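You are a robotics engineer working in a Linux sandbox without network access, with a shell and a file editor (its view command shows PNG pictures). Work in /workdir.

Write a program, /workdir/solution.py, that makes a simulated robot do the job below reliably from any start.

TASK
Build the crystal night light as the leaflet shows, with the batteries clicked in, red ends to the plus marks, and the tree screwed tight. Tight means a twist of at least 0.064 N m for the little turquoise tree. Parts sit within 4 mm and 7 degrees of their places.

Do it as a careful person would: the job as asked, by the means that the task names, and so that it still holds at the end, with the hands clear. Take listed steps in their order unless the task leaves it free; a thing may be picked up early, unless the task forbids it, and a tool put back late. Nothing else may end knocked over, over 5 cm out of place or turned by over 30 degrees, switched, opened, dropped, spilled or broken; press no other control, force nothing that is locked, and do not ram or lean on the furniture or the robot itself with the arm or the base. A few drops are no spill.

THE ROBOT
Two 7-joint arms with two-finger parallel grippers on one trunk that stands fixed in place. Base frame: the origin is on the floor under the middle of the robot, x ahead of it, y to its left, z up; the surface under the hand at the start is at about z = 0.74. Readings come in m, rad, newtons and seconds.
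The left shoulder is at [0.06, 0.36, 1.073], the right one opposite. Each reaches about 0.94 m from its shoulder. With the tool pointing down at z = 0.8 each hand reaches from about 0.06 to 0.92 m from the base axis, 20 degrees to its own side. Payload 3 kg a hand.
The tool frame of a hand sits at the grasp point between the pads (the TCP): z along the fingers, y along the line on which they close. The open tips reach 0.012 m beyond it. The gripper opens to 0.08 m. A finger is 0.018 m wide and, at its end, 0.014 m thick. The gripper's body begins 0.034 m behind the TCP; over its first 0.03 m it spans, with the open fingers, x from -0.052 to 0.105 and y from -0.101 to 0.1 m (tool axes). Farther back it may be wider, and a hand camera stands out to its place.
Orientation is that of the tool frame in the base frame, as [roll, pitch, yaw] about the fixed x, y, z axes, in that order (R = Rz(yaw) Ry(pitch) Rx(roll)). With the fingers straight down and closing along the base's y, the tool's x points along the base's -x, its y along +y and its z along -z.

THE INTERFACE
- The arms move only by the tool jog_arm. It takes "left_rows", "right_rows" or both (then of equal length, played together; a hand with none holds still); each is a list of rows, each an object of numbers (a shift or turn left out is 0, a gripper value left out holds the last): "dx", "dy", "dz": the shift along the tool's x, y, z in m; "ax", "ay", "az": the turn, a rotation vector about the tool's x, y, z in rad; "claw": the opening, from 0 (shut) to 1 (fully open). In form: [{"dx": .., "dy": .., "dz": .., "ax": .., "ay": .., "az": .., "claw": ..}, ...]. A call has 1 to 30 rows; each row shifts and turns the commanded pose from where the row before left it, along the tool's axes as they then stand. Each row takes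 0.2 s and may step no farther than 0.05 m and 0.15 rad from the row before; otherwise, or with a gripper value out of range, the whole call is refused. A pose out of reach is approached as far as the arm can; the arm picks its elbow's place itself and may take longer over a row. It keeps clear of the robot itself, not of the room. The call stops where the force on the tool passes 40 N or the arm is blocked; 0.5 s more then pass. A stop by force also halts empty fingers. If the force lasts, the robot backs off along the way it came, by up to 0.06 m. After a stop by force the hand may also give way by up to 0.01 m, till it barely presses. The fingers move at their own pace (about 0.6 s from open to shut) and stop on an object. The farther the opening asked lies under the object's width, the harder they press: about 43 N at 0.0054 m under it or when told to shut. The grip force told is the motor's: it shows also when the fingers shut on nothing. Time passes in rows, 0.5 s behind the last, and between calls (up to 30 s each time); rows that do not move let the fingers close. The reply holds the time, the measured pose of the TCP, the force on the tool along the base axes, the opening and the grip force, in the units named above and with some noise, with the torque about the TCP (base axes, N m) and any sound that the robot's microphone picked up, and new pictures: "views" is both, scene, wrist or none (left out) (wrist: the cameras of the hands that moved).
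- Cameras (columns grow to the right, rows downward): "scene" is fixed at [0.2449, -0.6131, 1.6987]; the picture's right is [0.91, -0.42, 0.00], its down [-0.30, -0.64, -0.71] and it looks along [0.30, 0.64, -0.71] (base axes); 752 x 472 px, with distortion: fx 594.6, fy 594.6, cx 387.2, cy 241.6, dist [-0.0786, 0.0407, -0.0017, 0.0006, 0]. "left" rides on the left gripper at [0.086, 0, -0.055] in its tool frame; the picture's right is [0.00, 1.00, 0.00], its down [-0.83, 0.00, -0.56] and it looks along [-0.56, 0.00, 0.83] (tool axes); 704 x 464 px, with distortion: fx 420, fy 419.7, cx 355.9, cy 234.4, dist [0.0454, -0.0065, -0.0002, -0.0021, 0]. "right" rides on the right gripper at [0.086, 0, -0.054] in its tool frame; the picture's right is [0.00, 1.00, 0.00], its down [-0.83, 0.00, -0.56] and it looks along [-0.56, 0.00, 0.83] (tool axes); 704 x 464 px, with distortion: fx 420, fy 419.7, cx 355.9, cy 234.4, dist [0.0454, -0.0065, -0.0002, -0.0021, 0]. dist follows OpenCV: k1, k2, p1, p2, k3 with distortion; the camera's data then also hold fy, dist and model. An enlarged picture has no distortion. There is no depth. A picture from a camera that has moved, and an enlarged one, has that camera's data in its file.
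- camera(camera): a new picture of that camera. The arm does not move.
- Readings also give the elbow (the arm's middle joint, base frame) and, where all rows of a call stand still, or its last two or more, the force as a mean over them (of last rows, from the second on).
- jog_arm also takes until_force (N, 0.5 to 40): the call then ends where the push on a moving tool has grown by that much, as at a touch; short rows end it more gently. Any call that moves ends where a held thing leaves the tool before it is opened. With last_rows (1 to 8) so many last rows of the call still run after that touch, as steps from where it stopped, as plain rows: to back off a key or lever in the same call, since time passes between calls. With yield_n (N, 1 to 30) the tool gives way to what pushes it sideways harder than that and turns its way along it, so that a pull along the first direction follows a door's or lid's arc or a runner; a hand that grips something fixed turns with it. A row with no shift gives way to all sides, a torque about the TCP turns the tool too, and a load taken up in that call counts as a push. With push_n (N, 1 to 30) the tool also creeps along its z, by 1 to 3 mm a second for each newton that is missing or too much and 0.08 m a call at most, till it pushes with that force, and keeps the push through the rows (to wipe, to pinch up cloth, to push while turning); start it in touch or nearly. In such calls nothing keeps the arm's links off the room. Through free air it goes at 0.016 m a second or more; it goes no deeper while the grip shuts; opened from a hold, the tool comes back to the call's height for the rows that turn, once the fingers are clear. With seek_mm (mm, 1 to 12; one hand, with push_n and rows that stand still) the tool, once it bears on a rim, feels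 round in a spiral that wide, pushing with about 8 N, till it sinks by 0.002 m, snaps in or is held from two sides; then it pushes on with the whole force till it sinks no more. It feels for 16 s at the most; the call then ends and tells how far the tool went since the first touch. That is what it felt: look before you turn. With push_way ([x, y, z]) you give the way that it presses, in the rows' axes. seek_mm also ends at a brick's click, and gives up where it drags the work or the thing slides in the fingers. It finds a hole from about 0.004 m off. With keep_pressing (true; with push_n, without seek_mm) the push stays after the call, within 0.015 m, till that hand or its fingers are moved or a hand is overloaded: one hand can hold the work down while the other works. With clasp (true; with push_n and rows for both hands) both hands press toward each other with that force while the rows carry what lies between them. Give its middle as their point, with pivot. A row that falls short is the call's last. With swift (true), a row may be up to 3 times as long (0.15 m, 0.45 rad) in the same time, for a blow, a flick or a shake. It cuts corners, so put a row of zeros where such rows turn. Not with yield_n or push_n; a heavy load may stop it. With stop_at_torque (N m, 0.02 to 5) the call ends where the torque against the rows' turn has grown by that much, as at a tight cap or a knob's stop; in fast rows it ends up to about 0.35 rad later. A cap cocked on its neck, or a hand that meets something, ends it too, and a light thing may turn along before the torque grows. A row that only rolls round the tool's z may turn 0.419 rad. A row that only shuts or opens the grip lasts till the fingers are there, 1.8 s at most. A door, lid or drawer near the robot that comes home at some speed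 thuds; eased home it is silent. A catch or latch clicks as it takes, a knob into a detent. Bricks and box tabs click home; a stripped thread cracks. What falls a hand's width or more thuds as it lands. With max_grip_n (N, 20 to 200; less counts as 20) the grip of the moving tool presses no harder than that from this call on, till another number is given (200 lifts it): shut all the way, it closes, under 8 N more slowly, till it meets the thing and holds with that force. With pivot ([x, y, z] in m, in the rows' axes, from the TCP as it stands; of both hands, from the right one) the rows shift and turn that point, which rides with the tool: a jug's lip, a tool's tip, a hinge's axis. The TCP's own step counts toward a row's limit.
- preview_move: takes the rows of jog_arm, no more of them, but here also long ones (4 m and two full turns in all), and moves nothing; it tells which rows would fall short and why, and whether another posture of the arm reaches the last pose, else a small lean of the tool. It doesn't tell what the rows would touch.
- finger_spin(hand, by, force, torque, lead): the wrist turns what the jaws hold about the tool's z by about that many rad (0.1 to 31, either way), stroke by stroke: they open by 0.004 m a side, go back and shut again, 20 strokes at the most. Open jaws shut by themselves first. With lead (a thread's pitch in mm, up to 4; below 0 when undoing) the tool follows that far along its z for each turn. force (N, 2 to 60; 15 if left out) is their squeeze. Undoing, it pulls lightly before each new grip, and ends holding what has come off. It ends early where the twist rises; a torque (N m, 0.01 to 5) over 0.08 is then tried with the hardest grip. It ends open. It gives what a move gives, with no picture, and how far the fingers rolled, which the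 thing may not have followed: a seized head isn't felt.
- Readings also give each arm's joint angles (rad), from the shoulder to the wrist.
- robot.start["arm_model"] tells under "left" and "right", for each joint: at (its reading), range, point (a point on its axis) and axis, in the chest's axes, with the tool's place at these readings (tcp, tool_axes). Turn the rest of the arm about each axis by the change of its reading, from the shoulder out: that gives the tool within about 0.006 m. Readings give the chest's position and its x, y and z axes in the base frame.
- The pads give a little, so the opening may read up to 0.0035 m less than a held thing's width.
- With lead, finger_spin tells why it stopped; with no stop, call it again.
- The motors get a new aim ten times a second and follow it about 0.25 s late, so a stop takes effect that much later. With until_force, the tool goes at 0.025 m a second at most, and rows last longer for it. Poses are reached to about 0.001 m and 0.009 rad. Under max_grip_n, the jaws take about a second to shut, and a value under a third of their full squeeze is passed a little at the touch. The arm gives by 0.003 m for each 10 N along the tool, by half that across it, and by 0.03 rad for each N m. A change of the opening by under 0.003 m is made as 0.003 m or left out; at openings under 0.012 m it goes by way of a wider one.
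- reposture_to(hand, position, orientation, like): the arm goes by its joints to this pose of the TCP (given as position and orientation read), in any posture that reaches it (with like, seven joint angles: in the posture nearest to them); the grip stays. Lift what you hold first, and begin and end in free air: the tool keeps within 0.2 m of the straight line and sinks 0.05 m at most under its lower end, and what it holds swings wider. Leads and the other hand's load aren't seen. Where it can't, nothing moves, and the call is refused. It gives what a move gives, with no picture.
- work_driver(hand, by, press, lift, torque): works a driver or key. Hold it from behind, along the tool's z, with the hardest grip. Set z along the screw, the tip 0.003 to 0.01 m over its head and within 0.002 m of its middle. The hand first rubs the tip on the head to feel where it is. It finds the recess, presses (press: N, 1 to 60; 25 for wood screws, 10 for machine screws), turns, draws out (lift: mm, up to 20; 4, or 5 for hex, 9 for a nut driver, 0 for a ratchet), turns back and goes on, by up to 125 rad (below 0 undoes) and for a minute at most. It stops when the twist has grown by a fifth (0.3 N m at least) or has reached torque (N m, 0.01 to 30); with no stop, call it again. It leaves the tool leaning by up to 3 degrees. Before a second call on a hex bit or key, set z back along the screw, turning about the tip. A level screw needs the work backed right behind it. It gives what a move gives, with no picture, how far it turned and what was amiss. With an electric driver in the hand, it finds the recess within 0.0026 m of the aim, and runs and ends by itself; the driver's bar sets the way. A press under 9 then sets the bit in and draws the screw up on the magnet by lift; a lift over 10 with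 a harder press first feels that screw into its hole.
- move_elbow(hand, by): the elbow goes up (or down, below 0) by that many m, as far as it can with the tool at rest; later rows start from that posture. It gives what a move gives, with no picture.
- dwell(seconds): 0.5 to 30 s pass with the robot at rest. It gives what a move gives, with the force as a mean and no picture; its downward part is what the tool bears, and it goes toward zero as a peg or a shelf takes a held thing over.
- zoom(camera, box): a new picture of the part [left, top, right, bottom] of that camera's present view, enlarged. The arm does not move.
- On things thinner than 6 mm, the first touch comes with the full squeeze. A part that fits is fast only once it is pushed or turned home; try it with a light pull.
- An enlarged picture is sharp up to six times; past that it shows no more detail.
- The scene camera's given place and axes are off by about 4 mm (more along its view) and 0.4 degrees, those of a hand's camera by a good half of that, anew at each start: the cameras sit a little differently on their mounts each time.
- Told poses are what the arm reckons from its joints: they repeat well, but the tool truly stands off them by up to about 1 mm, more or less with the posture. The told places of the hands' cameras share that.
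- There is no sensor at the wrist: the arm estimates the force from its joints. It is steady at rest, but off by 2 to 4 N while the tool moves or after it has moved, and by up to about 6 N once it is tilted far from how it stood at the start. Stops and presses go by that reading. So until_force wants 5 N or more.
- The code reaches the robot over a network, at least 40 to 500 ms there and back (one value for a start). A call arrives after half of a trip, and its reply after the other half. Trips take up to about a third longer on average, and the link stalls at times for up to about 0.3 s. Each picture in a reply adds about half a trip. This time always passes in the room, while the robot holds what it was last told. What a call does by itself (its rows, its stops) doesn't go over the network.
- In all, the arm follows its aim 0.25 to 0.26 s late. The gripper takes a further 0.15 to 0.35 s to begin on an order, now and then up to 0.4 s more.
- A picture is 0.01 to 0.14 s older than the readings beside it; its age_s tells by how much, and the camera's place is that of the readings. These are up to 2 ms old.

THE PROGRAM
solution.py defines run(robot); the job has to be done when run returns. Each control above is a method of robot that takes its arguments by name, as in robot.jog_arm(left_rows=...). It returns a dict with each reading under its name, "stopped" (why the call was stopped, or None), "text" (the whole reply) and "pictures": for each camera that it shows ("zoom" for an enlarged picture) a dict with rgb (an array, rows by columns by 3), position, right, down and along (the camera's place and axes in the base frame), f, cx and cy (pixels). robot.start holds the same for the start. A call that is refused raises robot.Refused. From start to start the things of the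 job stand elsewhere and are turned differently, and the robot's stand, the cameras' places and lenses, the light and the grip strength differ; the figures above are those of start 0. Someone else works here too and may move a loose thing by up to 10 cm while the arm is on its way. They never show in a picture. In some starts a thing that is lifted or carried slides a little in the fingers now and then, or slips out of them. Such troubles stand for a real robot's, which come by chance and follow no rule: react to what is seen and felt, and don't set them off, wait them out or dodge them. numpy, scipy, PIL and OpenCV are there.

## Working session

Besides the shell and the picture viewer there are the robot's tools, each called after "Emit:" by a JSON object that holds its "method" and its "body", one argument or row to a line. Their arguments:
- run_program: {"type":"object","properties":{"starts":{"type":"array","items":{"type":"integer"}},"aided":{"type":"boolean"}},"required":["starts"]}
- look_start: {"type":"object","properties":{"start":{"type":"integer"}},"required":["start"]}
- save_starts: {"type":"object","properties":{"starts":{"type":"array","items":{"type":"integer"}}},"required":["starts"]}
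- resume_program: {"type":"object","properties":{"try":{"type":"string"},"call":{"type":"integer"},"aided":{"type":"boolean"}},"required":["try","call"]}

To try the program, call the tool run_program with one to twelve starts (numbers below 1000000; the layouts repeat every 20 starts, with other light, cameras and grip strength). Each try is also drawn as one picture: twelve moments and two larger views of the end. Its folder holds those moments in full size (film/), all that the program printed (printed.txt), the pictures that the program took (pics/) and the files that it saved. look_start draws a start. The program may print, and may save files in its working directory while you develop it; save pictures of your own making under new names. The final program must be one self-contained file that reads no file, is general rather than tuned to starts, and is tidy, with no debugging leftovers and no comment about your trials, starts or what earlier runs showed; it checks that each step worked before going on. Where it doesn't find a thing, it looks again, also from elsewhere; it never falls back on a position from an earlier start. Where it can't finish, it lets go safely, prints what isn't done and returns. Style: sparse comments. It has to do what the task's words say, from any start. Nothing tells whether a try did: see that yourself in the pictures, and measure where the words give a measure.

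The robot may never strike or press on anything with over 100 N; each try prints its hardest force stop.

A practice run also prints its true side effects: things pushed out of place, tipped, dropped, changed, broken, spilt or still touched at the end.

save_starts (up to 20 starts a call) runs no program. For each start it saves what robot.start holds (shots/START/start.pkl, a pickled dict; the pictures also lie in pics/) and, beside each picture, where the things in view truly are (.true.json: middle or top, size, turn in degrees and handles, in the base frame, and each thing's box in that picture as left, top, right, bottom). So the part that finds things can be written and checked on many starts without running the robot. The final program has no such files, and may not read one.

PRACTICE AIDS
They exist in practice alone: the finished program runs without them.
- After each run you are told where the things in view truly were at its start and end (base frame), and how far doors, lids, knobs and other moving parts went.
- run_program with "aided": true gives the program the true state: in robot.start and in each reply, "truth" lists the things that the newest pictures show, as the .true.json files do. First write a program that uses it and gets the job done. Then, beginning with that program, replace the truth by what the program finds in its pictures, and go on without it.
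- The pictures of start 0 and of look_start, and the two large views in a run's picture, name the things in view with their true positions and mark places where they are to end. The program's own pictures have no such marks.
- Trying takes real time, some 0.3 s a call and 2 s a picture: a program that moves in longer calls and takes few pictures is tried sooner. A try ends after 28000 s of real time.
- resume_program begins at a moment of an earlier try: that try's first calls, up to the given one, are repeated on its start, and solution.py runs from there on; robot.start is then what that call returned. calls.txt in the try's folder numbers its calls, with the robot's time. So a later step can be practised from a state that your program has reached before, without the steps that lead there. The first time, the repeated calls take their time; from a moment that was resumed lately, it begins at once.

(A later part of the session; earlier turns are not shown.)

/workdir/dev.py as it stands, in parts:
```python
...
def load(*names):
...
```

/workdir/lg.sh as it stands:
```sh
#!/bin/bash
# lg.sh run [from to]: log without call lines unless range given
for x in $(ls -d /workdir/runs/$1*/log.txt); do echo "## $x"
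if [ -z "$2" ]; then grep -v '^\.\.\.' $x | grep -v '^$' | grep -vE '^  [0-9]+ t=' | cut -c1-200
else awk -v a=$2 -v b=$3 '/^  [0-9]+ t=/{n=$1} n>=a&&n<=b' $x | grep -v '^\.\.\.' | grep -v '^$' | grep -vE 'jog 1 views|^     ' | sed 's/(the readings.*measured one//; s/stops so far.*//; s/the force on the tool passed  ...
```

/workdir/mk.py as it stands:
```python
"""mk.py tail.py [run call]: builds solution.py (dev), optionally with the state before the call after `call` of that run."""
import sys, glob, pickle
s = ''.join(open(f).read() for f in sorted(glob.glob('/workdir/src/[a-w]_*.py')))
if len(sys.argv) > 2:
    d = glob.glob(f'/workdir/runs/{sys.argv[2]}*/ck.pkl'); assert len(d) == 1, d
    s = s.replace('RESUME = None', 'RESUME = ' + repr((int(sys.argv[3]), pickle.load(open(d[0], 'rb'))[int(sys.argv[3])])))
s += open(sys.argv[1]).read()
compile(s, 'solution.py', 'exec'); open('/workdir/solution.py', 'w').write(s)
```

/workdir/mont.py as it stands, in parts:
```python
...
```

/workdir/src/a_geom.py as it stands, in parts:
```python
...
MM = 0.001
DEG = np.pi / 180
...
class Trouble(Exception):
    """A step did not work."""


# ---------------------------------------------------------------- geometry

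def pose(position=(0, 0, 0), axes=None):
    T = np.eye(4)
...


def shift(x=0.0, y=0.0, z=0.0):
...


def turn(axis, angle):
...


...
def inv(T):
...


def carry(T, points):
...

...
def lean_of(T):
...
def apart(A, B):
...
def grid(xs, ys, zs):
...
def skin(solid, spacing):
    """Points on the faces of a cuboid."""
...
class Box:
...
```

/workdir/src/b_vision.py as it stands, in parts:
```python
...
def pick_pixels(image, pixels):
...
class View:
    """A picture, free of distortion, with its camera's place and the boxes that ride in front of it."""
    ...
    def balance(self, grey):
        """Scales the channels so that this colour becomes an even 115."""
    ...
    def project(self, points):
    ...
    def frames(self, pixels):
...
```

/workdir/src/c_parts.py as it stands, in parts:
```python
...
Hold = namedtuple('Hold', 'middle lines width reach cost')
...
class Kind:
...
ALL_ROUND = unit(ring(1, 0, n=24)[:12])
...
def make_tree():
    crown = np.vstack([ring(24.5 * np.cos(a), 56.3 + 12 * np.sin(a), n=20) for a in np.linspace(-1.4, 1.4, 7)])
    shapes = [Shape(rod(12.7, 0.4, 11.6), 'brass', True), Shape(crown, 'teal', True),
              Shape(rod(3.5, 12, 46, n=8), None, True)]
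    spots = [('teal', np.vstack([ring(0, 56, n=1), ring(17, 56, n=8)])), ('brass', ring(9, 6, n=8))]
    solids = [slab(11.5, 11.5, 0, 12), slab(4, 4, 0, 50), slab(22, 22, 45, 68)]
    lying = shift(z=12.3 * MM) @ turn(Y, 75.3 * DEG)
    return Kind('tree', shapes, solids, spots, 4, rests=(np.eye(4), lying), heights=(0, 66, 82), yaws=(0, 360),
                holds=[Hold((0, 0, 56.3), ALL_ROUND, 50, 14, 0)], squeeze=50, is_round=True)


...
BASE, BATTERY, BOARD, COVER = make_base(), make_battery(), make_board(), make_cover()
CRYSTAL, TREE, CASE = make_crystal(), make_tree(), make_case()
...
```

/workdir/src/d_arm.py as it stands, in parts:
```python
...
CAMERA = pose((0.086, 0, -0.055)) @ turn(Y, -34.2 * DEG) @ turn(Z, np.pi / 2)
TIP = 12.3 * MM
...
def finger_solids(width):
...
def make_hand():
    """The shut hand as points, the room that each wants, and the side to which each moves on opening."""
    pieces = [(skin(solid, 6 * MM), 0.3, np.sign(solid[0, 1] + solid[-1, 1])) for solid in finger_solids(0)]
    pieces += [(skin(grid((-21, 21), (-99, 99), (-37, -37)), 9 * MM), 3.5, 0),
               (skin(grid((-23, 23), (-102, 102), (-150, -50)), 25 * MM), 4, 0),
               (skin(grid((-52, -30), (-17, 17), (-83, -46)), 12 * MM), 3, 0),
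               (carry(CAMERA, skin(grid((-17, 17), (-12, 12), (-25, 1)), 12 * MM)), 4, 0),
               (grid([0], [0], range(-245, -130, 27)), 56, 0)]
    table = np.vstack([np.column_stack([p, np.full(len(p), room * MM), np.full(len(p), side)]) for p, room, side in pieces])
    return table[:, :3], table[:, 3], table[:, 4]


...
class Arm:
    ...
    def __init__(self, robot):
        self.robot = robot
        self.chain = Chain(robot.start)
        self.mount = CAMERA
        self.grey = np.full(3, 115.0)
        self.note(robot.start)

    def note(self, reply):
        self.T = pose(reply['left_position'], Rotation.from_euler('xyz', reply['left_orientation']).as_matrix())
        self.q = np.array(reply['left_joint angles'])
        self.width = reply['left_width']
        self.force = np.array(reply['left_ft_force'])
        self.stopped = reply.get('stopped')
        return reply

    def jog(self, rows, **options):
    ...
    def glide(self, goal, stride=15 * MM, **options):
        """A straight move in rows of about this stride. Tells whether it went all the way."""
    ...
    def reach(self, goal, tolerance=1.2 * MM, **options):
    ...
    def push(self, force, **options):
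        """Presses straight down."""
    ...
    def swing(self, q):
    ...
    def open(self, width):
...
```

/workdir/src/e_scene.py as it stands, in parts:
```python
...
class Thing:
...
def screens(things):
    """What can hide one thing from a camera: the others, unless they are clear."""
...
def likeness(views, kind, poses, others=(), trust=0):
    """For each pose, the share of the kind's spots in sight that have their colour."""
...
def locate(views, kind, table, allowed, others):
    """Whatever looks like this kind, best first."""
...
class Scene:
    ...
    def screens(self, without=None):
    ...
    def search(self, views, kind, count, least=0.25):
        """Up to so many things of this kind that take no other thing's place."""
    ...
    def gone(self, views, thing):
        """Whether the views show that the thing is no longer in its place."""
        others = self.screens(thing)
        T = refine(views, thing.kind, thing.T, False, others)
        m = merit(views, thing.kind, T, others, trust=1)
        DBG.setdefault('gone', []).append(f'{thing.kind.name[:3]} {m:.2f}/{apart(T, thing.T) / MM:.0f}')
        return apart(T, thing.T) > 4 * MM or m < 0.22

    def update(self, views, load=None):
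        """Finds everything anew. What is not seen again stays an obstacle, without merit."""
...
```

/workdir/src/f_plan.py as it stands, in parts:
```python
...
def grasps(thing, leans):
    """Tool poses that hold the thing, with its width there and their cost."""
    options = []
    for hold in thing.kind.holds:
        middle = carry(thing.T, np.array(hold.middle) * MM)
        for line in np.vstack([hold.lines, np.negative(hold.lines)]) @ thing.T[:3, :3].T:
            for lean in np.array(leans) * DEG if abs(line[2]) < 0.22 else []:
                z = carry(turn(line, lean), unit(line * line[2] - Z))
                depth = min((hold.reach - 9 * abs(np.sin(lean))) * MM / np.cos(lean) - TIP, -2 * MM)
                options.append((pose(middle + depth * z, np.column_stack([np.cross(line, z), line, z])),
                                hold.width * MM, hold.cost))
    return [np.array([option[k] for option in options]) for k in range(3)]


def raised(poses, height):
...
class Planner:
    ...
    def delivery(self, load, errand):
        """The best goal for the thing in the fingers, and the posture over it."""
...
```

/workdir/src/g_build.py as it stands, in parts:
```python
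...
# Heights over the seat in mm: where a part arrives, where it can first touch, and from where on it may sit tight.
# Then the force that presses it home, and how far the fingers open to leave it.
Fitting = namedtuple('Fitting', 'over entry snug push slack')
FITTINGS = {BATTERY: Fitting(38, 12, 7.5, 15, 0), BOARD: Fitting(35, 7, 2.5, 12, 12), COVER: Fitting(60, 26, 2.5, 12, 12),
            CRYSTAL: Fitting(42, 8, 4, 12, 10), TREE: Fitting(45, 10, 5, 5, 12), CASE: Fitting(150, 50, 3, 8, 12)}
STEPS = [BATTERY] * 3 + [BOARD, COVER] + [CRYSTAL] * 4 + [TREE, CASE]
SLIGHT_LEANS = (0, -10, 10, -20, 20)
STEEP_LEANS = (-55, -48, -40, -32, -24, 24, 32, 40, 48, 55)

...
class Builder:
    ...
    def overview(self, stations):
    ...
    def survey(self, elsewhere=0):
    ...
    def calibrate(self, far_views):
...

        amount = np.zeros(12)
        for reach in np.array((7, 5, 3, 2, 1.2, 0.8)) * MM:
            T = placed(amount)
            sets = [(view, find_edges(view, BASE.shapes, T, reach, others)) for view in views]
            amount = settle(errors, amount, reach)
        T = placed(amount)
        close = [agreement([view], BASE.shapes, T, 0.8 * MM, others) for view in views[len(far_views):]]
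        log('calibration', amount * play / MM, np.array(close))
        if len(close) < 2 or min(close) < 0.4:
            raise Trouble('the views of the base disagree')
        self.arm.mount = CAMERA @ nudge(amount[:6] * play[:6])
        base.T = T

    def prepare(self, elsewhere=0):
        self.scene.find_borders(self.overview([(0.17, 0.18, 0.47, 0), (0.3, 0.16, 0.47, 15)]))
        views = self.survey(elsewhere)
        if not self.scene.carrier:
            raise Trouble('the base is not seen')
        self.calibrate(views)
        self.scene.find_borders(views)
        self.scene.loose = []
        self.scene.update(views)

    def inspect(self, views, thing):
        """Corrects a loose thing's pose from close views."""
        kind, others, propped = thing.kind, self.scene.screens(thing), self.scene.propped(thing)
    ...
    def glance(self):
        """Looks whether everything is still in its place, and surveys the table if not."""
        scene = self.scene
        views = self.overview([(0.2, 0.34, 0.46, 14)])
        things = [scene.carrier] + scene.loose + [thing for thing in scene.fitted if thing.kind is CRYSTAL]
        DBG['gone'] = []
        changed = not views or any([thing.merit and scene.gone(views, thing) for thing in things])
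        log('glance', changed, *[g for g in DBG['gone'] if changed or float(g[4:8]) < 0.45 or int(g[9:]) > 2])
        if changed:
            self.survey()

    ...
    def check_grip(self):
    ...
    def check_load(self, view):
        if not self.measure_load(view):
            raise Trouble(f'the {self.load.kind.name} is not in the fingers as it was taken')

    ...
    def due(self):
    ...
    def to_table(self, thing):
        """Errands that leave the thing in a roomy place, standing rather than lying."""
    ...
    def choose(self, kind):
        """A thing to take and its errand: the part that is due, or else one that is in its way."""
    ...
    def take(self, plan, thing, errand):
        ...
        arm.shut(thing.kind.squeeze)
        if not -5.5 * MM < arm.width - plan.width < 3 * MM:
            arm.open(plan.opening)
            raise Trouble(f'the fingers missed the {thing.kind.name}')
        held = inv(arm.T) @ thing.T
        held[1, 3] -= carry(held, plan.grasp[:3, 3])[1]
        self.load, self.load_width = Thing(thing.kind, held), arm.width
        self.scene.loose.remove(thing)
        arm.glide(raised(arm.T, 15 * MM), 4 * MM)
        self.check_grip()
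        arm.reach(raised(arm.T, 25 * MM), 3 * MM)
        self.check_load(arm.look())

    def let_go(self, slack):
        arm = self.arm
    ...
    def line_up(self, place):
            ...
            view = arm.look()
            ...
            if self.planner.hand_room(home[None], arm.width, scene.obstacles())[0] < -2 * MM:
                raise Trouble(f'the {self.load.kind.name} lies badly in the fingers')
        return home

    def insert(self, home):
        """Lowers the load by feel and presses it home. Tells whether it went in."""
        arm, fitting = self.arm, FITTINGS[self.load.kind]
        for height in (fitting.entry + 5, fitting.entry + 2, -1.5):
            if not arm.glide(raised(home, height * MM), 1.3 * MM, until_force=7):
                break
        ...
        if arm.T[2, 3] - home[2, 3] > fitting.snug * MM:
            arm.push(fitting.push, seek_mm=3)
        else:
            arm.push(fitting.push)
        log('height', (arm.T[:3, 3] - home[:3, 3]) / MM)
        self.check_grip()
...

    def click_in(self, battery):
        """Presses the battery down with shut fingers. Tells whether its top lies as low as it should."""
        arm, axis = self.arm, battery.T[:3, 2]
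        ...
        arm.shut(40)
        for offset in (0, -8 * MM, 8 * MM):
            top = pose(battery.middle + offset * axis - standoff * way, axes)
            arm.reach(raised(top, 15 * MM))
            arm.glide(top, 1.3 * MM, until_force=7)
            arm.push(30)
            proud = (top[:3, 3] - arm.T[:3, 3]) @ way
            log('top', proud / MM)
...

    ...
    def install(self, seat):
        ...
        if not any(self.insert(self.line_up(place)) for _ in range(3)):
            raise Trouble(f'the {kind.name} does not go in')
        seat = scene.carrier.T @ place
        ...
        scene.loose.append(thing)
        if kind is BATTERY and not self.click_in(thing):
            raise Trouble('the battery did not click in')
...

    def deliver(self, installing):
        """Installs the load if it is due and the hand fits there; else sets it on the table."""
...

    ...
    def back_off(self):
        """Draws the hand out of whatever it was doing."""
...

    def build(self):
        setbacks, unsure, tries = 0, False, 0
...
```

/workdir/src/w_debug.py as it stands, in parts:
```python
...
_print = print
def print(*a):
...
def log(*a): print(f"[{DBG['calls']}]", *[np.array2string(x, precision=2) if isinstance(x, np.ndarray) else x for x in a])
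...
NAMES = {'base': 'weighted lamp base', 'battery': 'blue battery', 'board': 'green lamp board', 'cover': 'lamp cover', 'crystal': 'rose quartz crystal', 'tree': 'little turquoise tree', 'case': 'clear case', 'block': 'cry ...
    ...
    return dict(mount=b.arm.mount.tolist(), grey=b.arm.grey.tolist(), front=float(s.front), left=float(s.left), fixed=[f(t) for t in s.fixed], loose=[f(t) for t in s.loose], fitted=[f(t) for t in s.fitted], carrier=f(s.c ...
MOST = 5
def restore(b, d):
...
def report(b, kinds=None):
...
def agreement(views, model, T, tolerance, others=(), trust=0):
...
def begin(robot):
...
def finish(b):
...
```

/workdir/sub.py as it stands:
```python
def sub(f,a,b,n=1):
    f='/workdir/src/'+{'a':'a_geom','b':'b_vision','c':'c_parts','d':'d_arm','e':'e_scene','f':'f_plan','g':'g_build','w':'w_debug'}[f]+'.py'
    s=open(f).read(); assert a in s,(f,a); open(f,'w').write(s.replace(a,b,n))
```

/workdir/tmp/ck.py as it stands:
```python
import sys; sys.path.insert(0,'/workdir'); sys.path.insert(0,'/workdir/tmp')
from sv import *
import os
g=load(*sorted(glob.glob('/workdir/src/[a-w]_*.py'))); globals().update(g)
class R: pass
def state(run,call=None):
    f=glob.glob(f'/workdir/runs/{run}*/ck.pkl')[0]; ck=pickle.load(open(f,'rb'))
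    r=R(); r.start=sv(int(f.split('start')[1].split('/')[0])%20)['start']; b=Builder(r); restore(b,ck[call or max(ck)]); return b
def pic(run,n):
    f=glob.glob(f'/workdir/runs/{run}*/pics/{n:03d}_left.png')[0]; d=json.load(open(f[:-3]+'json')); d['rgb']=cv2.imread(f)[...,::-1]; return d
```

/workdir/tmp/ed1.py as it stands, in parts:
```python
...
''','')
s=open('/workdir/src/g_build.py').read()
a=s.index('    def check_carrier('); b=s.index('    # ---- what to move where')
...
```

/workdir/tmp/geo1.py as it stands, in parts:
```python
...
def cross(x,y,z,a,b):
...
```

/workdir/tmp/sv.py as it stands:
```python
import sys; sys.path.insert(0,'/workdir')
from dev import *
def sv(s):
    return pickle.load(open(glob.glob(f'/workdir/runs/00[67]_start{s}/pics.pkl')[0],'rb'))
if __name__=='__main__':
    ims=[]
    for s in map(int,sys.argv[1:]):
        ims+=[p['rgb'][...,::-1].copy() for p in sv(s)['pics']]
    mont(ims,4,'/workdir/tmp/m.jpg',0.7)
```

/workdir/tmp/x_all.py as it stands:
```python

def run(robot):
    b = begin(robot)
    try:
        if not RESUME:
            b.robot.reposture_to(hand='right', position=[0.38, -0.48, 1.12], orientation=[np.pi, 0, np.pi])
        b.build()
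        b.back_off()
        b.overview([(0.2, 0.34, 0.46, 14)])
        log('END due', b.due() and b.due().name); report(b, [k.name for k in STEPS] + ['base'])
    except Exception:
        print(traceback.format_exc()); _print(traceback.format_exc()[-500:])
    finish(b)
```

View /workdir/tmp/m.png

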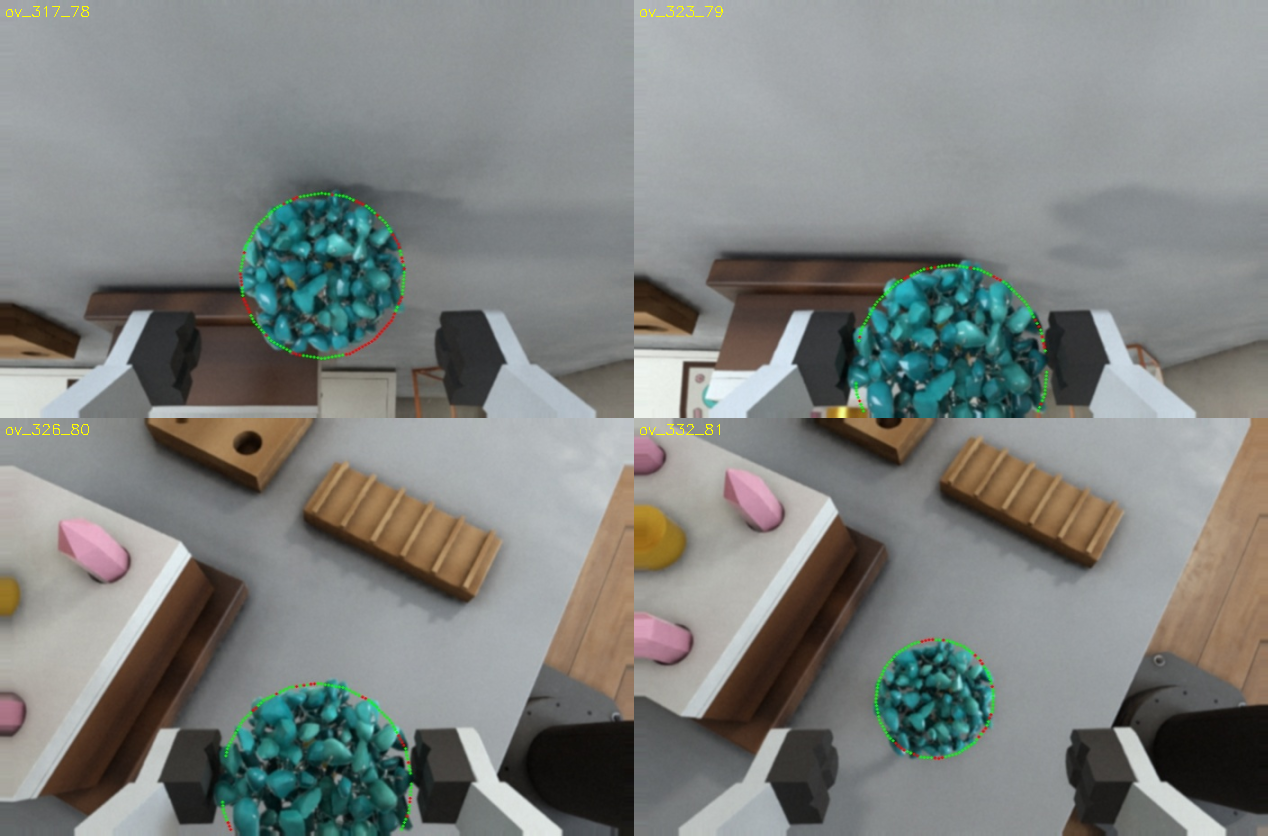

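```bash
cd /workdir && cat >> tmp/ck.py <<'EOF'
def calls(run):
    """my call number -> picture number, for wrist looks"""
    d=glob.glob(f'/workdir/runs/{run}*/')[0]
    mine=[int(l.split()[0]) for l in open(d+'log.txt') if re.match(r'  \d+ t=.*views=wrist',l)]
    pics=sorted(int(os.path.basename(f)[:3]) for f in glob.glob(d+'pics/*_left.png'))
    return dict(zip(mine[::-1],pics[::-1]))
def view(run,call,b,over=False):
    d=glob.glob(f'/workdir/runs/{run}*/')[0]
    line=[l for l in open(d+'log.txt') if l.startswith(f'  {call} t=')][0]
    p=pic(run,calls(run)[call]); C=pose(p['position'],Rotation.from_matrix(np.column_stack([p['right'],p['down'],p['along']])).as_matrix())
    T=C@inv(CAMERA); T[:3,3]=np.array(re.search(r'p=\[(.*?)\]',line)[1].split(),float)*MM
    w=float(re.search(r' w=([\d.]+)',line)[1])*MM
    v=View(p,T,b.arm.mount,[Box(s,T,2*MM) for s in finger_solids(w)]); v.balance(b.arm.grey)
    if over:
        s=b.scene; px=v.project(grid(range(50,400,8),range(-600,-30,8),[0])+(s.front,s.left,s.table)); px=px[v.frames(px)&pick_pixels(v.clear,px)]
        v.balance(np.median(pick_pixels(v.rgb,px),0))
    return v
EOF
grep -E "views=wrist" runs/015_start20/log.txt | awk '$1>334 && $1<352' | cut -c1-80
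cat > tmp/t1.py <<'EOF'
from ck import *
b=state('015_start20',346); s=b.scene
vs=[view('015_start20',c,b,True) for c in (340,342,344,346)]
cv2.imwrite('/workdir/tmp/m.png',np.clip(np.vstack([np.hstack([v.rgb for v in vs[:2]]),np.hstack([v.rgb for v in vs[2:]])]),0,255).astype(np.uint8)[...,::-1])
s.loose=[t for t in s.loose if t.kind is not TREE]
for t in locate(vs,TREE,s.table,s.allowed,s.screens()): print(t.middle/MM,lean_of(t.T)/DEG,t.merit,likeness(vs,TREE,t.T[None],s.screens()))
T=shift(.443,.123,.74); print(likeness(vs,TREE,T[None]),agreement(vs,TREE.shapes,T,1.5*MM,s.screens()))
EOF
cd tmp && python t1.py
```

```text
  337 t=577 jog 1 views=wrist p=[458.5 214.5 858.1] F=[-0.1 -0.4  0.3] w=67.0 g=
  340 t=583 jog 1 views=wrist p=[ 607.9  275.  1069.2] F=[-0.6 -0.4 -1.3] w=67.0
  342 t=586 jog 1 views=wrist p=[ 755.6  314.6 1080.5] F=[-0.5  0.1  0.7] w=67.0
  344 t=589 jog 1 views=wrist p=[ 653.2   -5.1 1088.2] F=[ 0.   0.4 -0.1] w=67.0
  346 t=591 jog 1 views=wrist p=[ 577.2  -65.  1074.8] F=[ 0.4  0.  -0.7] w=67.0
  348 t=596 jog 1 views=wrist p=[ 633.   245.7 1118.5] F=[-0.2 -0.4  0.3] w=67.0
  350 t=599 jog 1 views=wrist p=[ 529.8  385.4 1187. ] F=[0.7 0.1 0. ] w=67.0 g=
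[437.5 116.  760.9] 75.3 0.17197576705100648 [0.5]
[478.7 133.3 760.9] 75.3 0.10453501277650157 [0.4]
[ 660.  -144.9  760.9] 75.30000000000003 0.07903936768505852 [0.3]
[0.1] 0.07258064516129033
```

View /workdir/tmp/m.png

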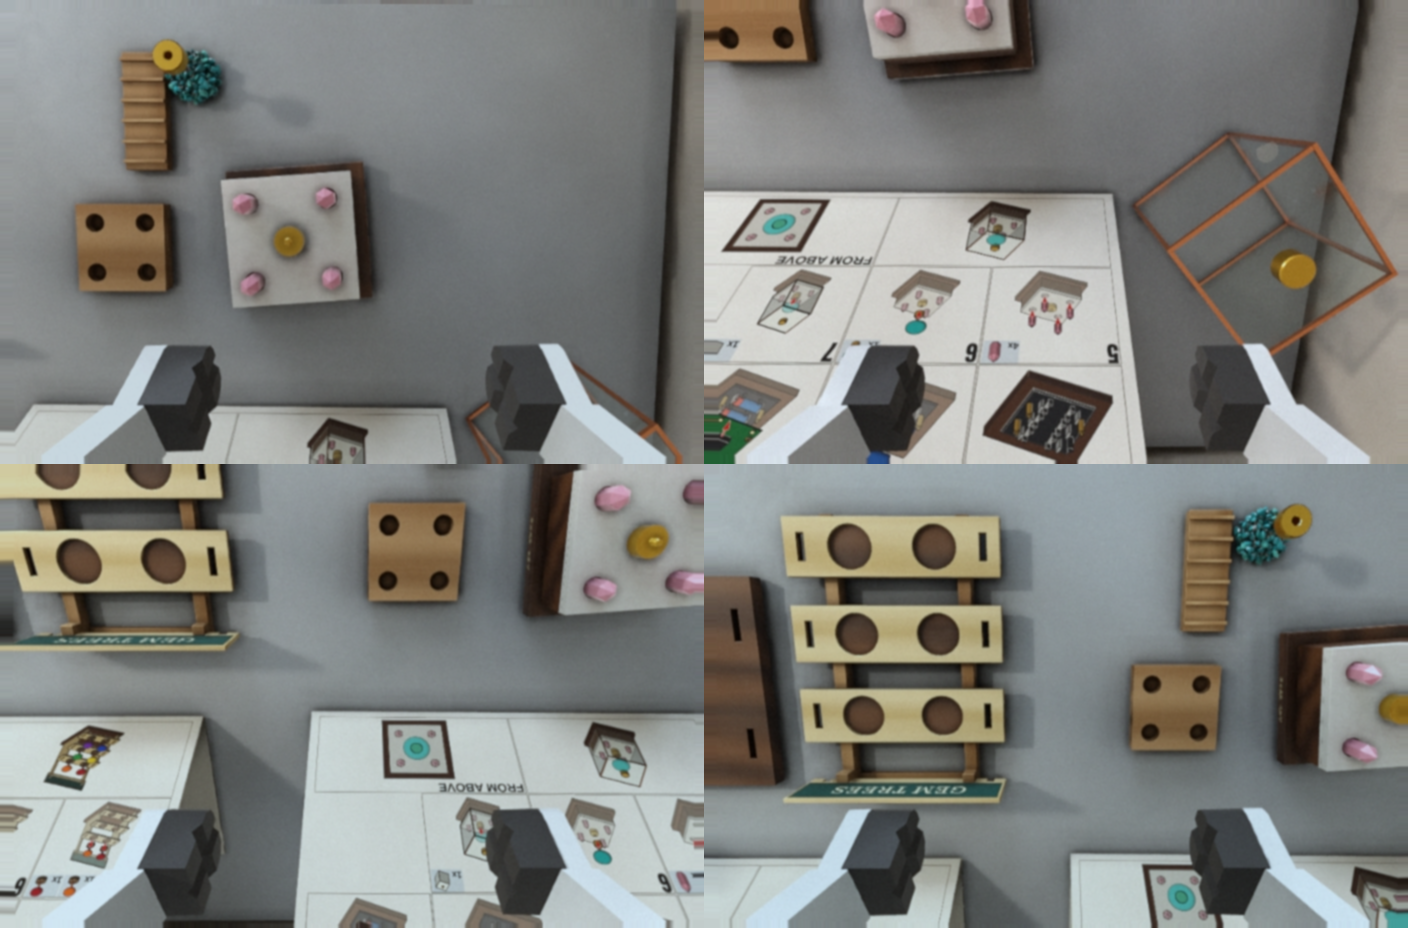

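```bash
cd /workdir/runs/015_start20; ./../../lg.sh 015_start20 334 339; python ../../mont.py /workdir/tmp/m.png 2 0.9 ov_334_*.jpg ov_337_*.jpg
```

```text
## /workdir/runs/015_start20/log.txt
[334] glance False res 0.59/3 tre 0.51/3
[334] == take tree 0.8 [458.71 214.55 774.  ] lean 0 0.05 0.066
  335 t=576 rep 0  p=[458.4 214.5 858.1] F=[ 0.4 -1.4  0.8] w=64.0 g=0   
  336 t=576 jog 2  p=[458.5 214.5 858. ] F=[-0.2 -0.4  0.3] w=67.0 g=0   
[337] inspect tree False [0.] [0. 0. 0. 0. 0. 0.]
Setback: the tree is not where it was
  338 t=580 jog 10  p=[458.4 214.8 918.5] F=[-1.1 -1.1 -0.5] w=67.0 g=0   
  339 t=582 rep 0  p=[ 607.8  275.3 1069.4] F=[-0.6 -0.1 -1.2] w=67.0 g=0   
```

View /workdir/tmp/m.png

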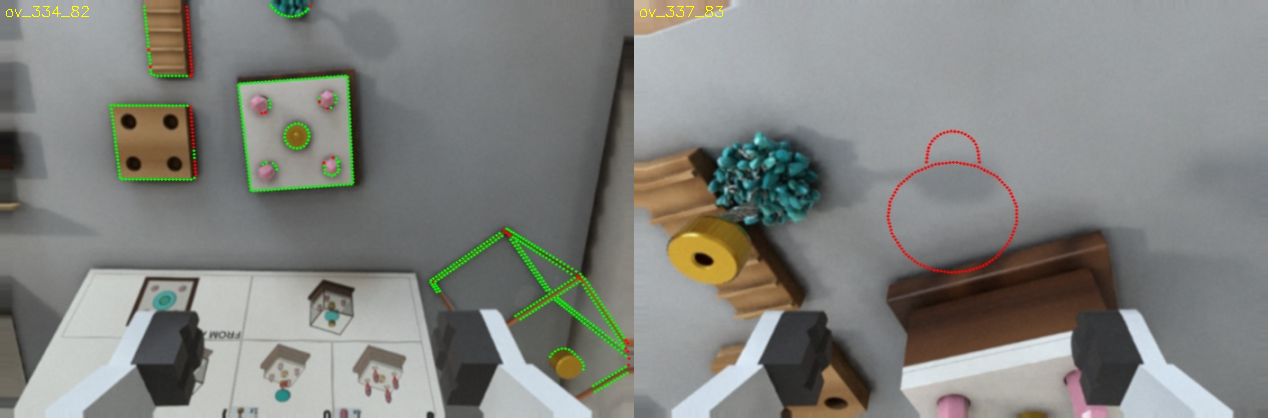

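```bash
cd /workdir && cat > tmp/x_t.py <<'EOF'

def run(robot):
    b = begin(robot)
    def show(r): _print(r['time_s'], np.array(r['left_position']) / MM, [(x['centre'], x['tilt']) for x in r['truth'] if x['name'] == NAMES['tree']])
    try:
        plan, thing, errand = b.choose(TREE)
        q0 = b.arm.q
        for k in (0.3, 0.5, 0.65, 0.8, 0.9, 1):
            b.arm.swing(q0 + k * (plan.posture - q0))
            show(b.arm.jog([{}], views='both'))
        show(b.arm.jog([{}] * 5, views='both'))
    except Exception:
        _print(traceback.format_exc()[-500:])
    finish(b)
EOF
python mk.py tmp/x_t.py 015_start20 334
```

```text
(no output)
```

Emit:
{"method": "resume_program", "body": {
  "try": "015_start20",
  "call": 334,
  "aided": true
}}

```text
start 20: the program ran to its end; ended at 586 s after 13 calls; force stops 0; side effects: none; picture: runs/016_start20/film.png
truly, at the start (base frame, m): weighted lamp base middle [0.592, 0.222, 0.764], turned 4.0 degrees; green lamp board middle [0.465, 0.427, 0.746], turned -149.0 degrees; lamp cover middle [0.618, 0.423, 0.775], turned -103.0 degrees; rose quartz crystal middle [0.413, 0.329, 0.759], turned 55.0 degrees; rose quartz crystal middle [0.393, 0.228, 0.759], turned -120.0 degrees; rose quartz crystal middle [0.734, 0.161, 0.759], turned -49.0 degrees; rose quartz crystal middle [0.572, -0.062, 0.759], turned 94.0 degrees; clear case middle [0.794, 0.471, 0.822], turned -51.0 degrees; blue battery middle [0.456, 0.141, 0.747], turned -29.0 degrees; blue battery middle [0.709, 0.01, 0.747], turned -71.0 degrees; blue battery middle [0.589, -0.025, 0.747], turned 12.0 degrees; little turquoise tree middle [0.464, 0.268, 0.761], turned -2.0 degrees; battery rest middle [0.476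, 0.075, 0.748], turned -90.0 degrees; crystal block middle [0.606, 0.05, 0.748], turned -90.0 degrees; stand shelf middle [0.534, -0.215, 0.758], turned -90.0 degrees; stand shelf middle [0.456, -0.215, 0.758], turned -90.0 degrees
truly, at the end (base frame, m): weighted lamp base middle [0.594, 0.222, 0.764], turned 4.0 degrees; lamp cover middle [0.594, 0.221, 0.793], turned -86.0 degrees; rose quartz crystal middle [0.63, 0.191, 0.818], turned -26.0 degrees; rose quartz crystal middle [0.559, 0.252, 0.818], turned -146.0 degrees; rose quartz crystal middle [0.564, 0.186, 0.818], turned 94.0 degrees; clear case middle [0.794, 0.471, 0.822], turned -51.0 degrees; little turquoise tree middle [0.443, 0.123, 0.774], turned -137.0 degrees; battery rest middle [0.476, 0.075, 0.748], turned -90.0 degrees; crystal block middle [0.606, 0.05, 0.748], turned -90.0 degrees; stepped side middle [0.583, -0.601, 0.85], turned -90.0 degrees; leaflet middle [0.866, 0.157, 0.873], turned -91.0 degrees; stepped side middle [0.583, -0.649, 0.85], turned -90.0 degrees; walnut stand base middle [0.583, -0.45, 0.749], turned -90.0 degrees; orange carnelian tree middle [0.471, -0.715, 0.772], turned -90.0 degrees; stand shelf middle [0.456, -0.215, 0.758], turned -90.0 degrees; slotted block middle [0.584, -0.625, 0.75], turned -90.0 degrees
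574.8 [ 613.3  223.6 1025.7] [([0.457, 0.216, 0.774], 0)]
576.8 [583.7 214.5 968.6] [([0.457, 0.216, 0.774], 0)]
578.7 [553.2 211.3 929.3] [([0.457, 0.216, 0.774], 0)]
580.7 [516.6 210.8 895.3] [([0.457, 0.216, 0.774], 0)]
582.5 [488.5 211.6 875.5] [([0.457, 0.216, 0.774], 0)]
584.4 [458.5 214.5 858. ] [([0.443, 0.123, 0.775], 180)]
586.1 [458.5 214.5 858. ] [([0.443, 0.123, 0.774], 180)]
```

```bash
cd /workdir && cat > sm.py <<'EOF'
"""sm.py run: compact summary"""
import sys,glob,re
for f in sorted(glob.glob(f'/workdir/runs/{sys.argv[1]}*/log.txt')):
    print('##',f.split('/')[-2]); out=''
    for l in open(f):
        l=l.rstrip()
        if m:=re.match(r'\[(\d+)\] == take (\w+) ([\d.]+) .* lean (\d+) ([\d.]+)',l): out+=f'\n{m[1]} {m[2]} c{m[3]} l{m[4]} w{float(m[5])*1000:.0f}'
        elif m:=re.match(r'\[\d+\] height \[(.*)\]',l): out+=f' h{float(m[1].split()[2]):.1f}'
        elif m:=re.match(r'\[\d+\] top (\S+)',l): out+=f' top{float(m[1]):.1f}'
        elif m:=re.match(r'\[\d+\] (seated|load) \w+ (\S+) \[(.*?)\]',l):
            v=[float(x) for x in m[3].split()]; d=sum(x*x for x in v[:3])**.5; a=sum(x*x for x in v[3:])**.5
            if m[1]=='seated': out+=f' S{m[2]}/{d:.1f}'
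            elif float(m[2])<0.7 or d>2.5 or a>3: out+=f' load{m[2]}/{d:.1f}/{a:.0f}'
        elif m:=re.match(r'\[\d+\] carrier (\S+)',l):
            if float(m[1])<0.55: out+=f' car{m[1]}'
        elif m:=re.match(r'\[\d+\] inspect \w+ (\w+) \[(.*?)\]',l):
            s=max(map(float,m[2].split()))
            if s<0.6: out+=f' insp{s}'
        elif 'calibration' in l: out+='\n'+re.sub(r' +',' ',l)
        elif 'glance True' in l: out+='\n'+l
        elif l.startswith('Setback') or 'REFUSED' in l or 'Error' in l or ' END ' in l: out+='\n'+l[:220]
        elif re.match(r'  \d+ t=',l):
            if ' fin ' in l: out+=' spin'+re.search(r'rolled: (\S+)',l)[1]+('T' if 'rose to the torque' in l else '['+l.split(' g=')[1][:150]+']' if re.search(r'g=\d+  \S',l) else '')
            if 'seek_' in l: out+=' seek'
            if m:=re.search(r'limit at (\d+) N',l): out+=f' !!{m[1]}N@{l.split()[0]}'
            if m:=re.search(r'heard: (.*?)( stops| fingers|$)',l): out+=f' <{m[1]}>'
    print(out.strip())
EOF
python sm.py 015_start2[13]
```

```text
## 015_start21
[24] calibration [ 0.25 -1.3 6.15 2.8 -3.71 -0.65 4.22 -1.06 0. 0. 0. 8.04] [0.74 0.95 0.77 0.91]
26 battery c5.4 l10 w50 h5.8 h5.5 !!44N@55 <snap> top0.5 S0.89/0.2
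61 battery c6.1 l0 w14 h5.0 <snap> h0.5 top0.5 S0.92/0.7
94 battery c6.8 l10 w50 h5.0 h4.8 <snap> top0.2 S0.95/0.6
127 board c3.8 l20 w25 h0.0 h-0.2 S0.9/1.1
154 cover c1.1 l0 w24 h0.2 h-0.1 S0.98/0.9
181 crystal c0.9 l0 w14
184 crystal c0.9 l0 w14 load0.77/3.9/10 h1.6 h1.5 S0.87/0.2
209 crystal c1.0 l0 w14 h0.3 h0.2 S0.88/0.7
235 crystal c2.4 l0 w14
238 crystal c2.1 l10 w14 h0.3 h0.2 S0.87/0.6
266 crystal c3.0 l0 w14
269 crystal c2.7 l0 w14 h-0.1 h-0.1 S0.88/0.7
296 tree c3.9 l40 w50
317 tree c0.9 l0 w50 !!40N@325 h2.4 h2.4 spin17.279 spin1.117T S0.78/1.4
347 case c1.0 l0 w23 car0.46 h0.4 h0.3 S0.87/0.9
[374] END due None
## 015_start23
[24] calibration [ 1. -1.88 -1. 1.6 1.46 -0. 3.19 -1.27 0. 0. 0. -0.15] [0.81 0.95 0.86 0.93]
26 battery c2.2 l0 w14 h3.7 <snap> h-1.0 top-0.4 S0.9/0.7
59 battery c3.4 l0 w14
62 battery c3.3 l0 w14 h5.0 <snap> h-0.1 top-0.1 S0.9/0.2
94 battery c7.1 l10 w50 h5.7 h5.6 <snap> top0.3 !!51N@124 S0.95/0.7
129 board c2.0 l0 w17 h-0.8 h-0.9 S0.96/0.7
157 cover c1.2 l0 w24 h-0.1 h-0.5 S0.99/0.2
183 crystal c1.0 l0 w14
186 crystal c1.0 l0 w14 load0.85/1.2/4 h0.2 h0.2 S0.87/0.8
211 crystal c1.2 l0 w14
214 crystal c1.3 l0 w14 load0.85/2.8/8 h0.9 h1.2 S0.87/0.3
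240 crystal c1.7 l0 w14
243 crystal c1.7 l0 w14
246 crystal c1.7 l0 w14 h0.0 h0.0 S0.88/1.1
272 crystal c2.4 l10 w14
275 crystal c2.4 l10 w14 h0.2 h0.2 S0.86/0.4
301 tree c4.1 l32 w50
322 tree c1.2 l0 w50 h1.8 h1.8 spin18.326T S0.79/0.8
351 case c1.3 l0 w23 h-0.2 h-0.5 S0.86/0.2
[377] END due None
```

```bash
cd /workdir && cat > tmp/ed4.py <<'EOF'
import sys; sys.path.insert(0,'/workdir')
from sub import sub
sub('a','''    """A step did not work."""
''','''    """A step did not work."""


class Misfit(Trouble):
    """The part in the fingers has to be set down and taken anew."""
''')
sub('d','''    pieces = [(skin(solid, 6 * MM), 0.3, np.sign(solid[0, 1] + solid[-1, 1])) for solid in finger_solids(0)]
''','''    pieces = [(skin(solid, 6 * MM), 0.3, np.sign(solid[0, 1] + solid[-1, 1])) for solid in finger_solids(0)]
    pieces += [(grid(range(-9, 10, 3), side * np.linspace(0, 14, 7), [TIP / MM]), 0.3, side) for side in (-1, 1)]
''')
sub('d','''        self.stopped = reply.get('stopped')
''','''        self.stopped = reply.get('stopped')
        self.snapped |= 'snap' in str(reply.get('heard'))
''')
sub('d','''        self.grey = np.full(3, 115.0)
''','''        self.grey = np.full(3, 115.0)
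        self.snapped = False
''')
sub('c','''    return Kind('tree', shapes, solids, spots, 4, rests=(np.eye(4), lying), heights=(0, 66, 82), yaws=(0, 360),
                holds=[Hold((0, 0, 56.3), ALL_ROUND, 50, 14, 0)], squeeze=50, is_round=True)''','''    upended = shift(z=68.3 * MM) @ turn(Y, np.pi)
    holds = [Hold((0, 0, 56.3), ALL_ROUND, 50, 14, 0), Hold((0, 0, 6), ALL_ROUND, 25.4, 12, 0)]
    return Kind('tree', shapes, solids, spots, 4, 1, (np.eye(4), lying, upended), (0, 17, 67, 82), (0, 360),
                holds=holds, squeeze=28, is_round=True)''')
sub('f','''    for hold in thing.kind.holds:
        middle = carry(thing.T, np.array(hold.middle) * MM)
        for line in''','''    middles = carry(thing.T, [np.array(hold.middle) * MM for hold in thing.kind.holds])
    for hold, middle in zip(thing.kind.holds, middles):
        if middle[2] < middles[:, 2].max() - 9 * MM:
            continue
        for line in''')
sub('f','''                options.append((pose(middle + depth * z, np.column_stack([np.cross(line, z), line, z])),
                                hold.width * MM, hold.cost))''','''                tool = pose(middle + depth * z, np.column_stack([np.cross(line, z), line, z]))
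                seen_end_on = np.linalg.norm((inv(thing.T) @ tool @ CAMERA)[:2, 3]) < 45 * MM
                options.append((tool, hold.width * MM, hold.cost + 3 * seen_end_on))''')
sub('e','apart(T, thing.T) > 4 * MM or m','apart(T, thing.T) > 6 * MM or m')
sub('g','self.overview([(0.2, 0.34, 0.46, 14)])','self.overview([(0.19, 0.34, 0.5, 6)])')
sub('g',"raise Trouble(f'the {self.load.kind.name} is not in the fingers","raise Misfit(f'the {self.load.kind.name} is not in the fingers")
sub('g',"raise Trouble(f'the {self.load.kind.name} lies badly","raise Misfit(f'the {self.load.kind.name} lies badly")
sub('g',"raise Trouble(f'the {kind.name} does not go in","raise Misfit(f'the {kind.name} does not go in")
sub('g','''        arm, fitting = self.arm, FITTINGS[self.load.kind]
        for height in (fitting.entry + 5''','''        arm, fitting = self.arm, FITTINGS[self.load.kind]
        arm.snapped = False
        for height in (fitting.entry + 5''')
sub('g','''            arm.push(fitting.push, seek_mm=3)
        else:
            arm.push(fitting.push)
        log(''','''            arm.push(fitting.pushes[0], seek_mm=3)
        for force in fitting.pushes:
            if arm.snapped or arm.T[2, 3] - home[2, 3] > fitting.snug * MM:
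                break
            arm.push(force)
        log(''')
sub('g',"'over entry snug push slack'","'over entry snug pushes slack'")
sub('g','''FITTINGS = {BATTERY: Fitting(38, 12, 7.5, 15, 0), BOARD: Fitting(35, 7, 2.5, 12, 12), COVER: Fitting(60, 26, 2.5, 12, 12),
            CRYSTAL: Fitting(42, 8, 4, 12, 10), TREE: Fitting(45, 10, 5, 5, 12), CASE: Fitting(150, 50, 3, 8, 12)}''','''FITTINGS = {
    BATTERY: Fitting(38, 12, 7.5, (14, 20, 26), 0), BOARD: Fitting(35, 7, 2.5, (12,), 12),
    COVER: Fitting(60, 26, 2.5, (12,), 12), CRYSTAL: Fitting(42, 8, 4, (12,), 10),
    TREE: Fitting(45, 10, 5, (5,), 12), CASE: Fitting(150, 50, 3, (8,), 12),
}''')
sub('g','Then the force that presses it home','Then the forces that press it home')
sub('g','if kind is BATTERY and not self.click_in(thing):','if kind is BATTERY and not (self.arm.snapped or self.click_in(thing)):')
sub('g','''        for offset in (0, -8 * MM, 8 * MM):
''','''        for offset, force in ((0, 22), (0, 30), (-8 * MM, 30), (8 * MM, 30)):
''')
sub('g','            arm.push(30)\n','            arm.push(force)\n')
sub('g','''            arm.glide(raised(arm.T, 15 * MM), 4 * MM)
            if proud < 1.8 * MM:
                break
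        arm.reach(raised(top, 50 * MM), 3 * MM)
        arm.open(0.04)
        return proud < 1.8 * MM''','''            arm.glide(raised(arm.T, 20 * MM), 4 * MM)
            if arm.snapped or proud < 1.5 * MM:
                break
        arm.reach(raised(top, 50 * MM), 3 * MM)
        arm.open(0.04)
        return arm.snapped or proud < 1.5 * MM''')
sub('g','Tells whether its top lies as low as it should.','Tells whether it snapped in or lies as low as it should.')
s=open('/workdir/src/g_build.py').read()
s=s[:s.index('    def build(self):')]+'''    def recover(self, trouble, attempt):
        self.back_off()
        self.check_grip()
        if self.load and isinstance(trouble, Misfit):
            self.deliver(installing=False)
        if self.ready:
            self.survey(attempt)
            report(self)

    def build(self):
        trouble, setbacks = None, 0
        for _ in range(60):
            try:
                if trouble:
                    self.recover(trouble, setbacks)
                    trouble = None
                if not self.ready:
                    self.prepare(setbacks)
                    report(self)
                if not self.due():
                    return
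                if not self.load:
                    self.glance()
                    self.take(*self.choose(self.due()))
                self.deliver()
            except (Trouble, self.robot.Refused) as error:
                print('Setback:', error)
                trouble, setbacks = error, setbacks + 1
                if setbacks > MOST:
                    return
'''
open('/workdir/src/g_build.py','w').write(s)
sub('g','def deliver(self, installing):','def deliver(self, installing=True):')
sub('g','''        self.scene.update(views)

''','''        self.scene.update(views)
        self.ready = True

''')
sub('w','MOST = 5','MOST = 7')
EOF
python tmp/ed4.py; cat > tmp/t1.py <<'EOF'
from ck import *
b=state('015_start20',346); s=b.scene
vs=[view('015_start20',c,b,True) for c in (340,342,344,346)]
t=time.time(); s.update(vs); print(time.time()-t)
for t in s.loose: print(t.kind.name,t.middle/MM,lean_of(t.T)/DEG,t.merit)
t=time.time(); p,th,e=b.choose(TREE); print(time.time()-t, p.cost,p.width,180-lean_of(th.T@p.grasp)/DEG,lean_of(e.goals[0])/DEG)
b.load=Thing(TREE,inv(p.grasp)); s.loose.remove(th); b.arm.width=p.width
for e in b.to_table(th):
    w=b.planner.delivery(b.load,e); print(w and (w[0][:3,3]/MM,lean_of(w[0])/DEG,180-lean_of(w[0]@p.grasp)/DEG))
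EOF
cd tmp; python t1.py
```

```text
3.806411027908325
block [606.2  49.8 748.5] 0.0 0.9231685527099465
rest [476.2  75.  748. ] 0.0 0.4699802113595217
case [793.8 471.5 822. ] 0.0 0.8368658553261316
tree [444.5 123.1 774.3] 180.0 0.7212641511466334
13.073623657226562 5.832053019670855 0.0254 54.999999999999986 75.3
None
(array([424.5, 158.6, 752.3]), np.float64(75.3), np.float64(49.70000000000002))
(array([441. , 223. , 808.3]), np.float64(180.0), np.float64(54.999999999999986))
```

```bash
cd /workdir && python mk.py tmp/x_all.py 015_start20 334
```

```text
(no output)
```

Emit:
{"method": "resume_program", "body": {
  "try": "015_start20",
  "call": 334,
  "aided": true
}}

```text
start 20: the program ran to its end; ended at 2958 s after 1290 calls; force stops 0; side effects: none; picture: runs/017_start20/film.png
truly, at the start (base frame, m): weighted lamp base middle [0.592, 0.222, 0.764], turned 4.0 degrees; green lamp board middle [0.465, 0.427, 0.746], turned -149.0 degrees; lamp cover middle [0.618, 0.423, 0.775], turned -103.0 degrees; rose quartz crystal middle [0.413, 0.329, 0.759], turned 55.0 degrees; rose quartz crystal middle [0.393, 0.228, 0.759], turned -120.0 degrees; rose quartz crystal middle [0.734, 0.161, 0.759], turned -49.0 degrees; rose quartz crystal middle [0.572, -0.062, 0.759], turned 94.0 degrees; clear case middle [0.794, 0.471, 0.822], turned -51.0 degrees; blue battery middle [0.456, 0.141, 0.747], turned -29.0 degrees; blue battery middle [0.709, 0.01, 0.747], turned -71.0 degrees; blue battery middle [0.589, -0.025, 0.747], turned 12.0 degrees; little turquoise tree middle [0.464, 0.268, 0.761], turned -2.0 degrees; battery rest middle [0.476, 0.075, 0.748], turned -90.0 degrees; crystal block middle [0.606, 0.05, 0.748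], turned -90.0 degrees; stand shelf middle [0.534, -0.215, 0.758], turned -90.0 degrees; stand shelf middle [0.456, -0.215, 0.758], turned -90.0 degrees
truly, at the end (base frame, m): weighted lamp base middle [0.594, 0.222, 0.764], turned 4.0 degrees; lamp cover middle [0.594, 0.221, 0.793], turned -86.0 degrees; rose quartz crystal middle [0.63, 0.191, 0.818], turned -26.0 degrees; rose quartz crystal middle [0.559, 0.252, 0.818], turned -146.0 degrees; rose quartz crystal middle [0.624, 0.256, 0.818], turned -26.0 degrees; rose quartz crystal middle [0.564, 0.186, 0.818], turned 94.0 degrees; clear case middle [0.794, 0.471, 0.822], turned -51.0 degrees; little turquoise tree middle [0.459, 0.162, 0.761], turned 102.0 degrees; leaflet middle [0.866, 0.157, 0.873], turned -91.0 degrees; stepped side middle [0.583, -0.601, 0.85], turned -90.0 degrees; crystal block middle [0.606, 0.05, 0.748], turned -90.0 degrees; stepped side middle [0.583, -0.649, 0.85], turned -90.0 degrees; walnut stand base middle [0.583, -0.45, 0.749], turned -90.0 degrees; orange carnelian tree middle [0.471, -0.715, 0.772], turned -90.0 degrees; battery rest middle [0.476, 0.075, 0.748], turned -90.0 degrees; slotted block middle [0.584, -0.625, 0.75], turned -90.0 degrees
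339 Setback: the tree is not where it was
900 Setback: the tree is not where it was
1204 Setback: the tree is not where it was
1318 Setback: the tree is not where it was
1621 Setback: the tree is not where it was
```

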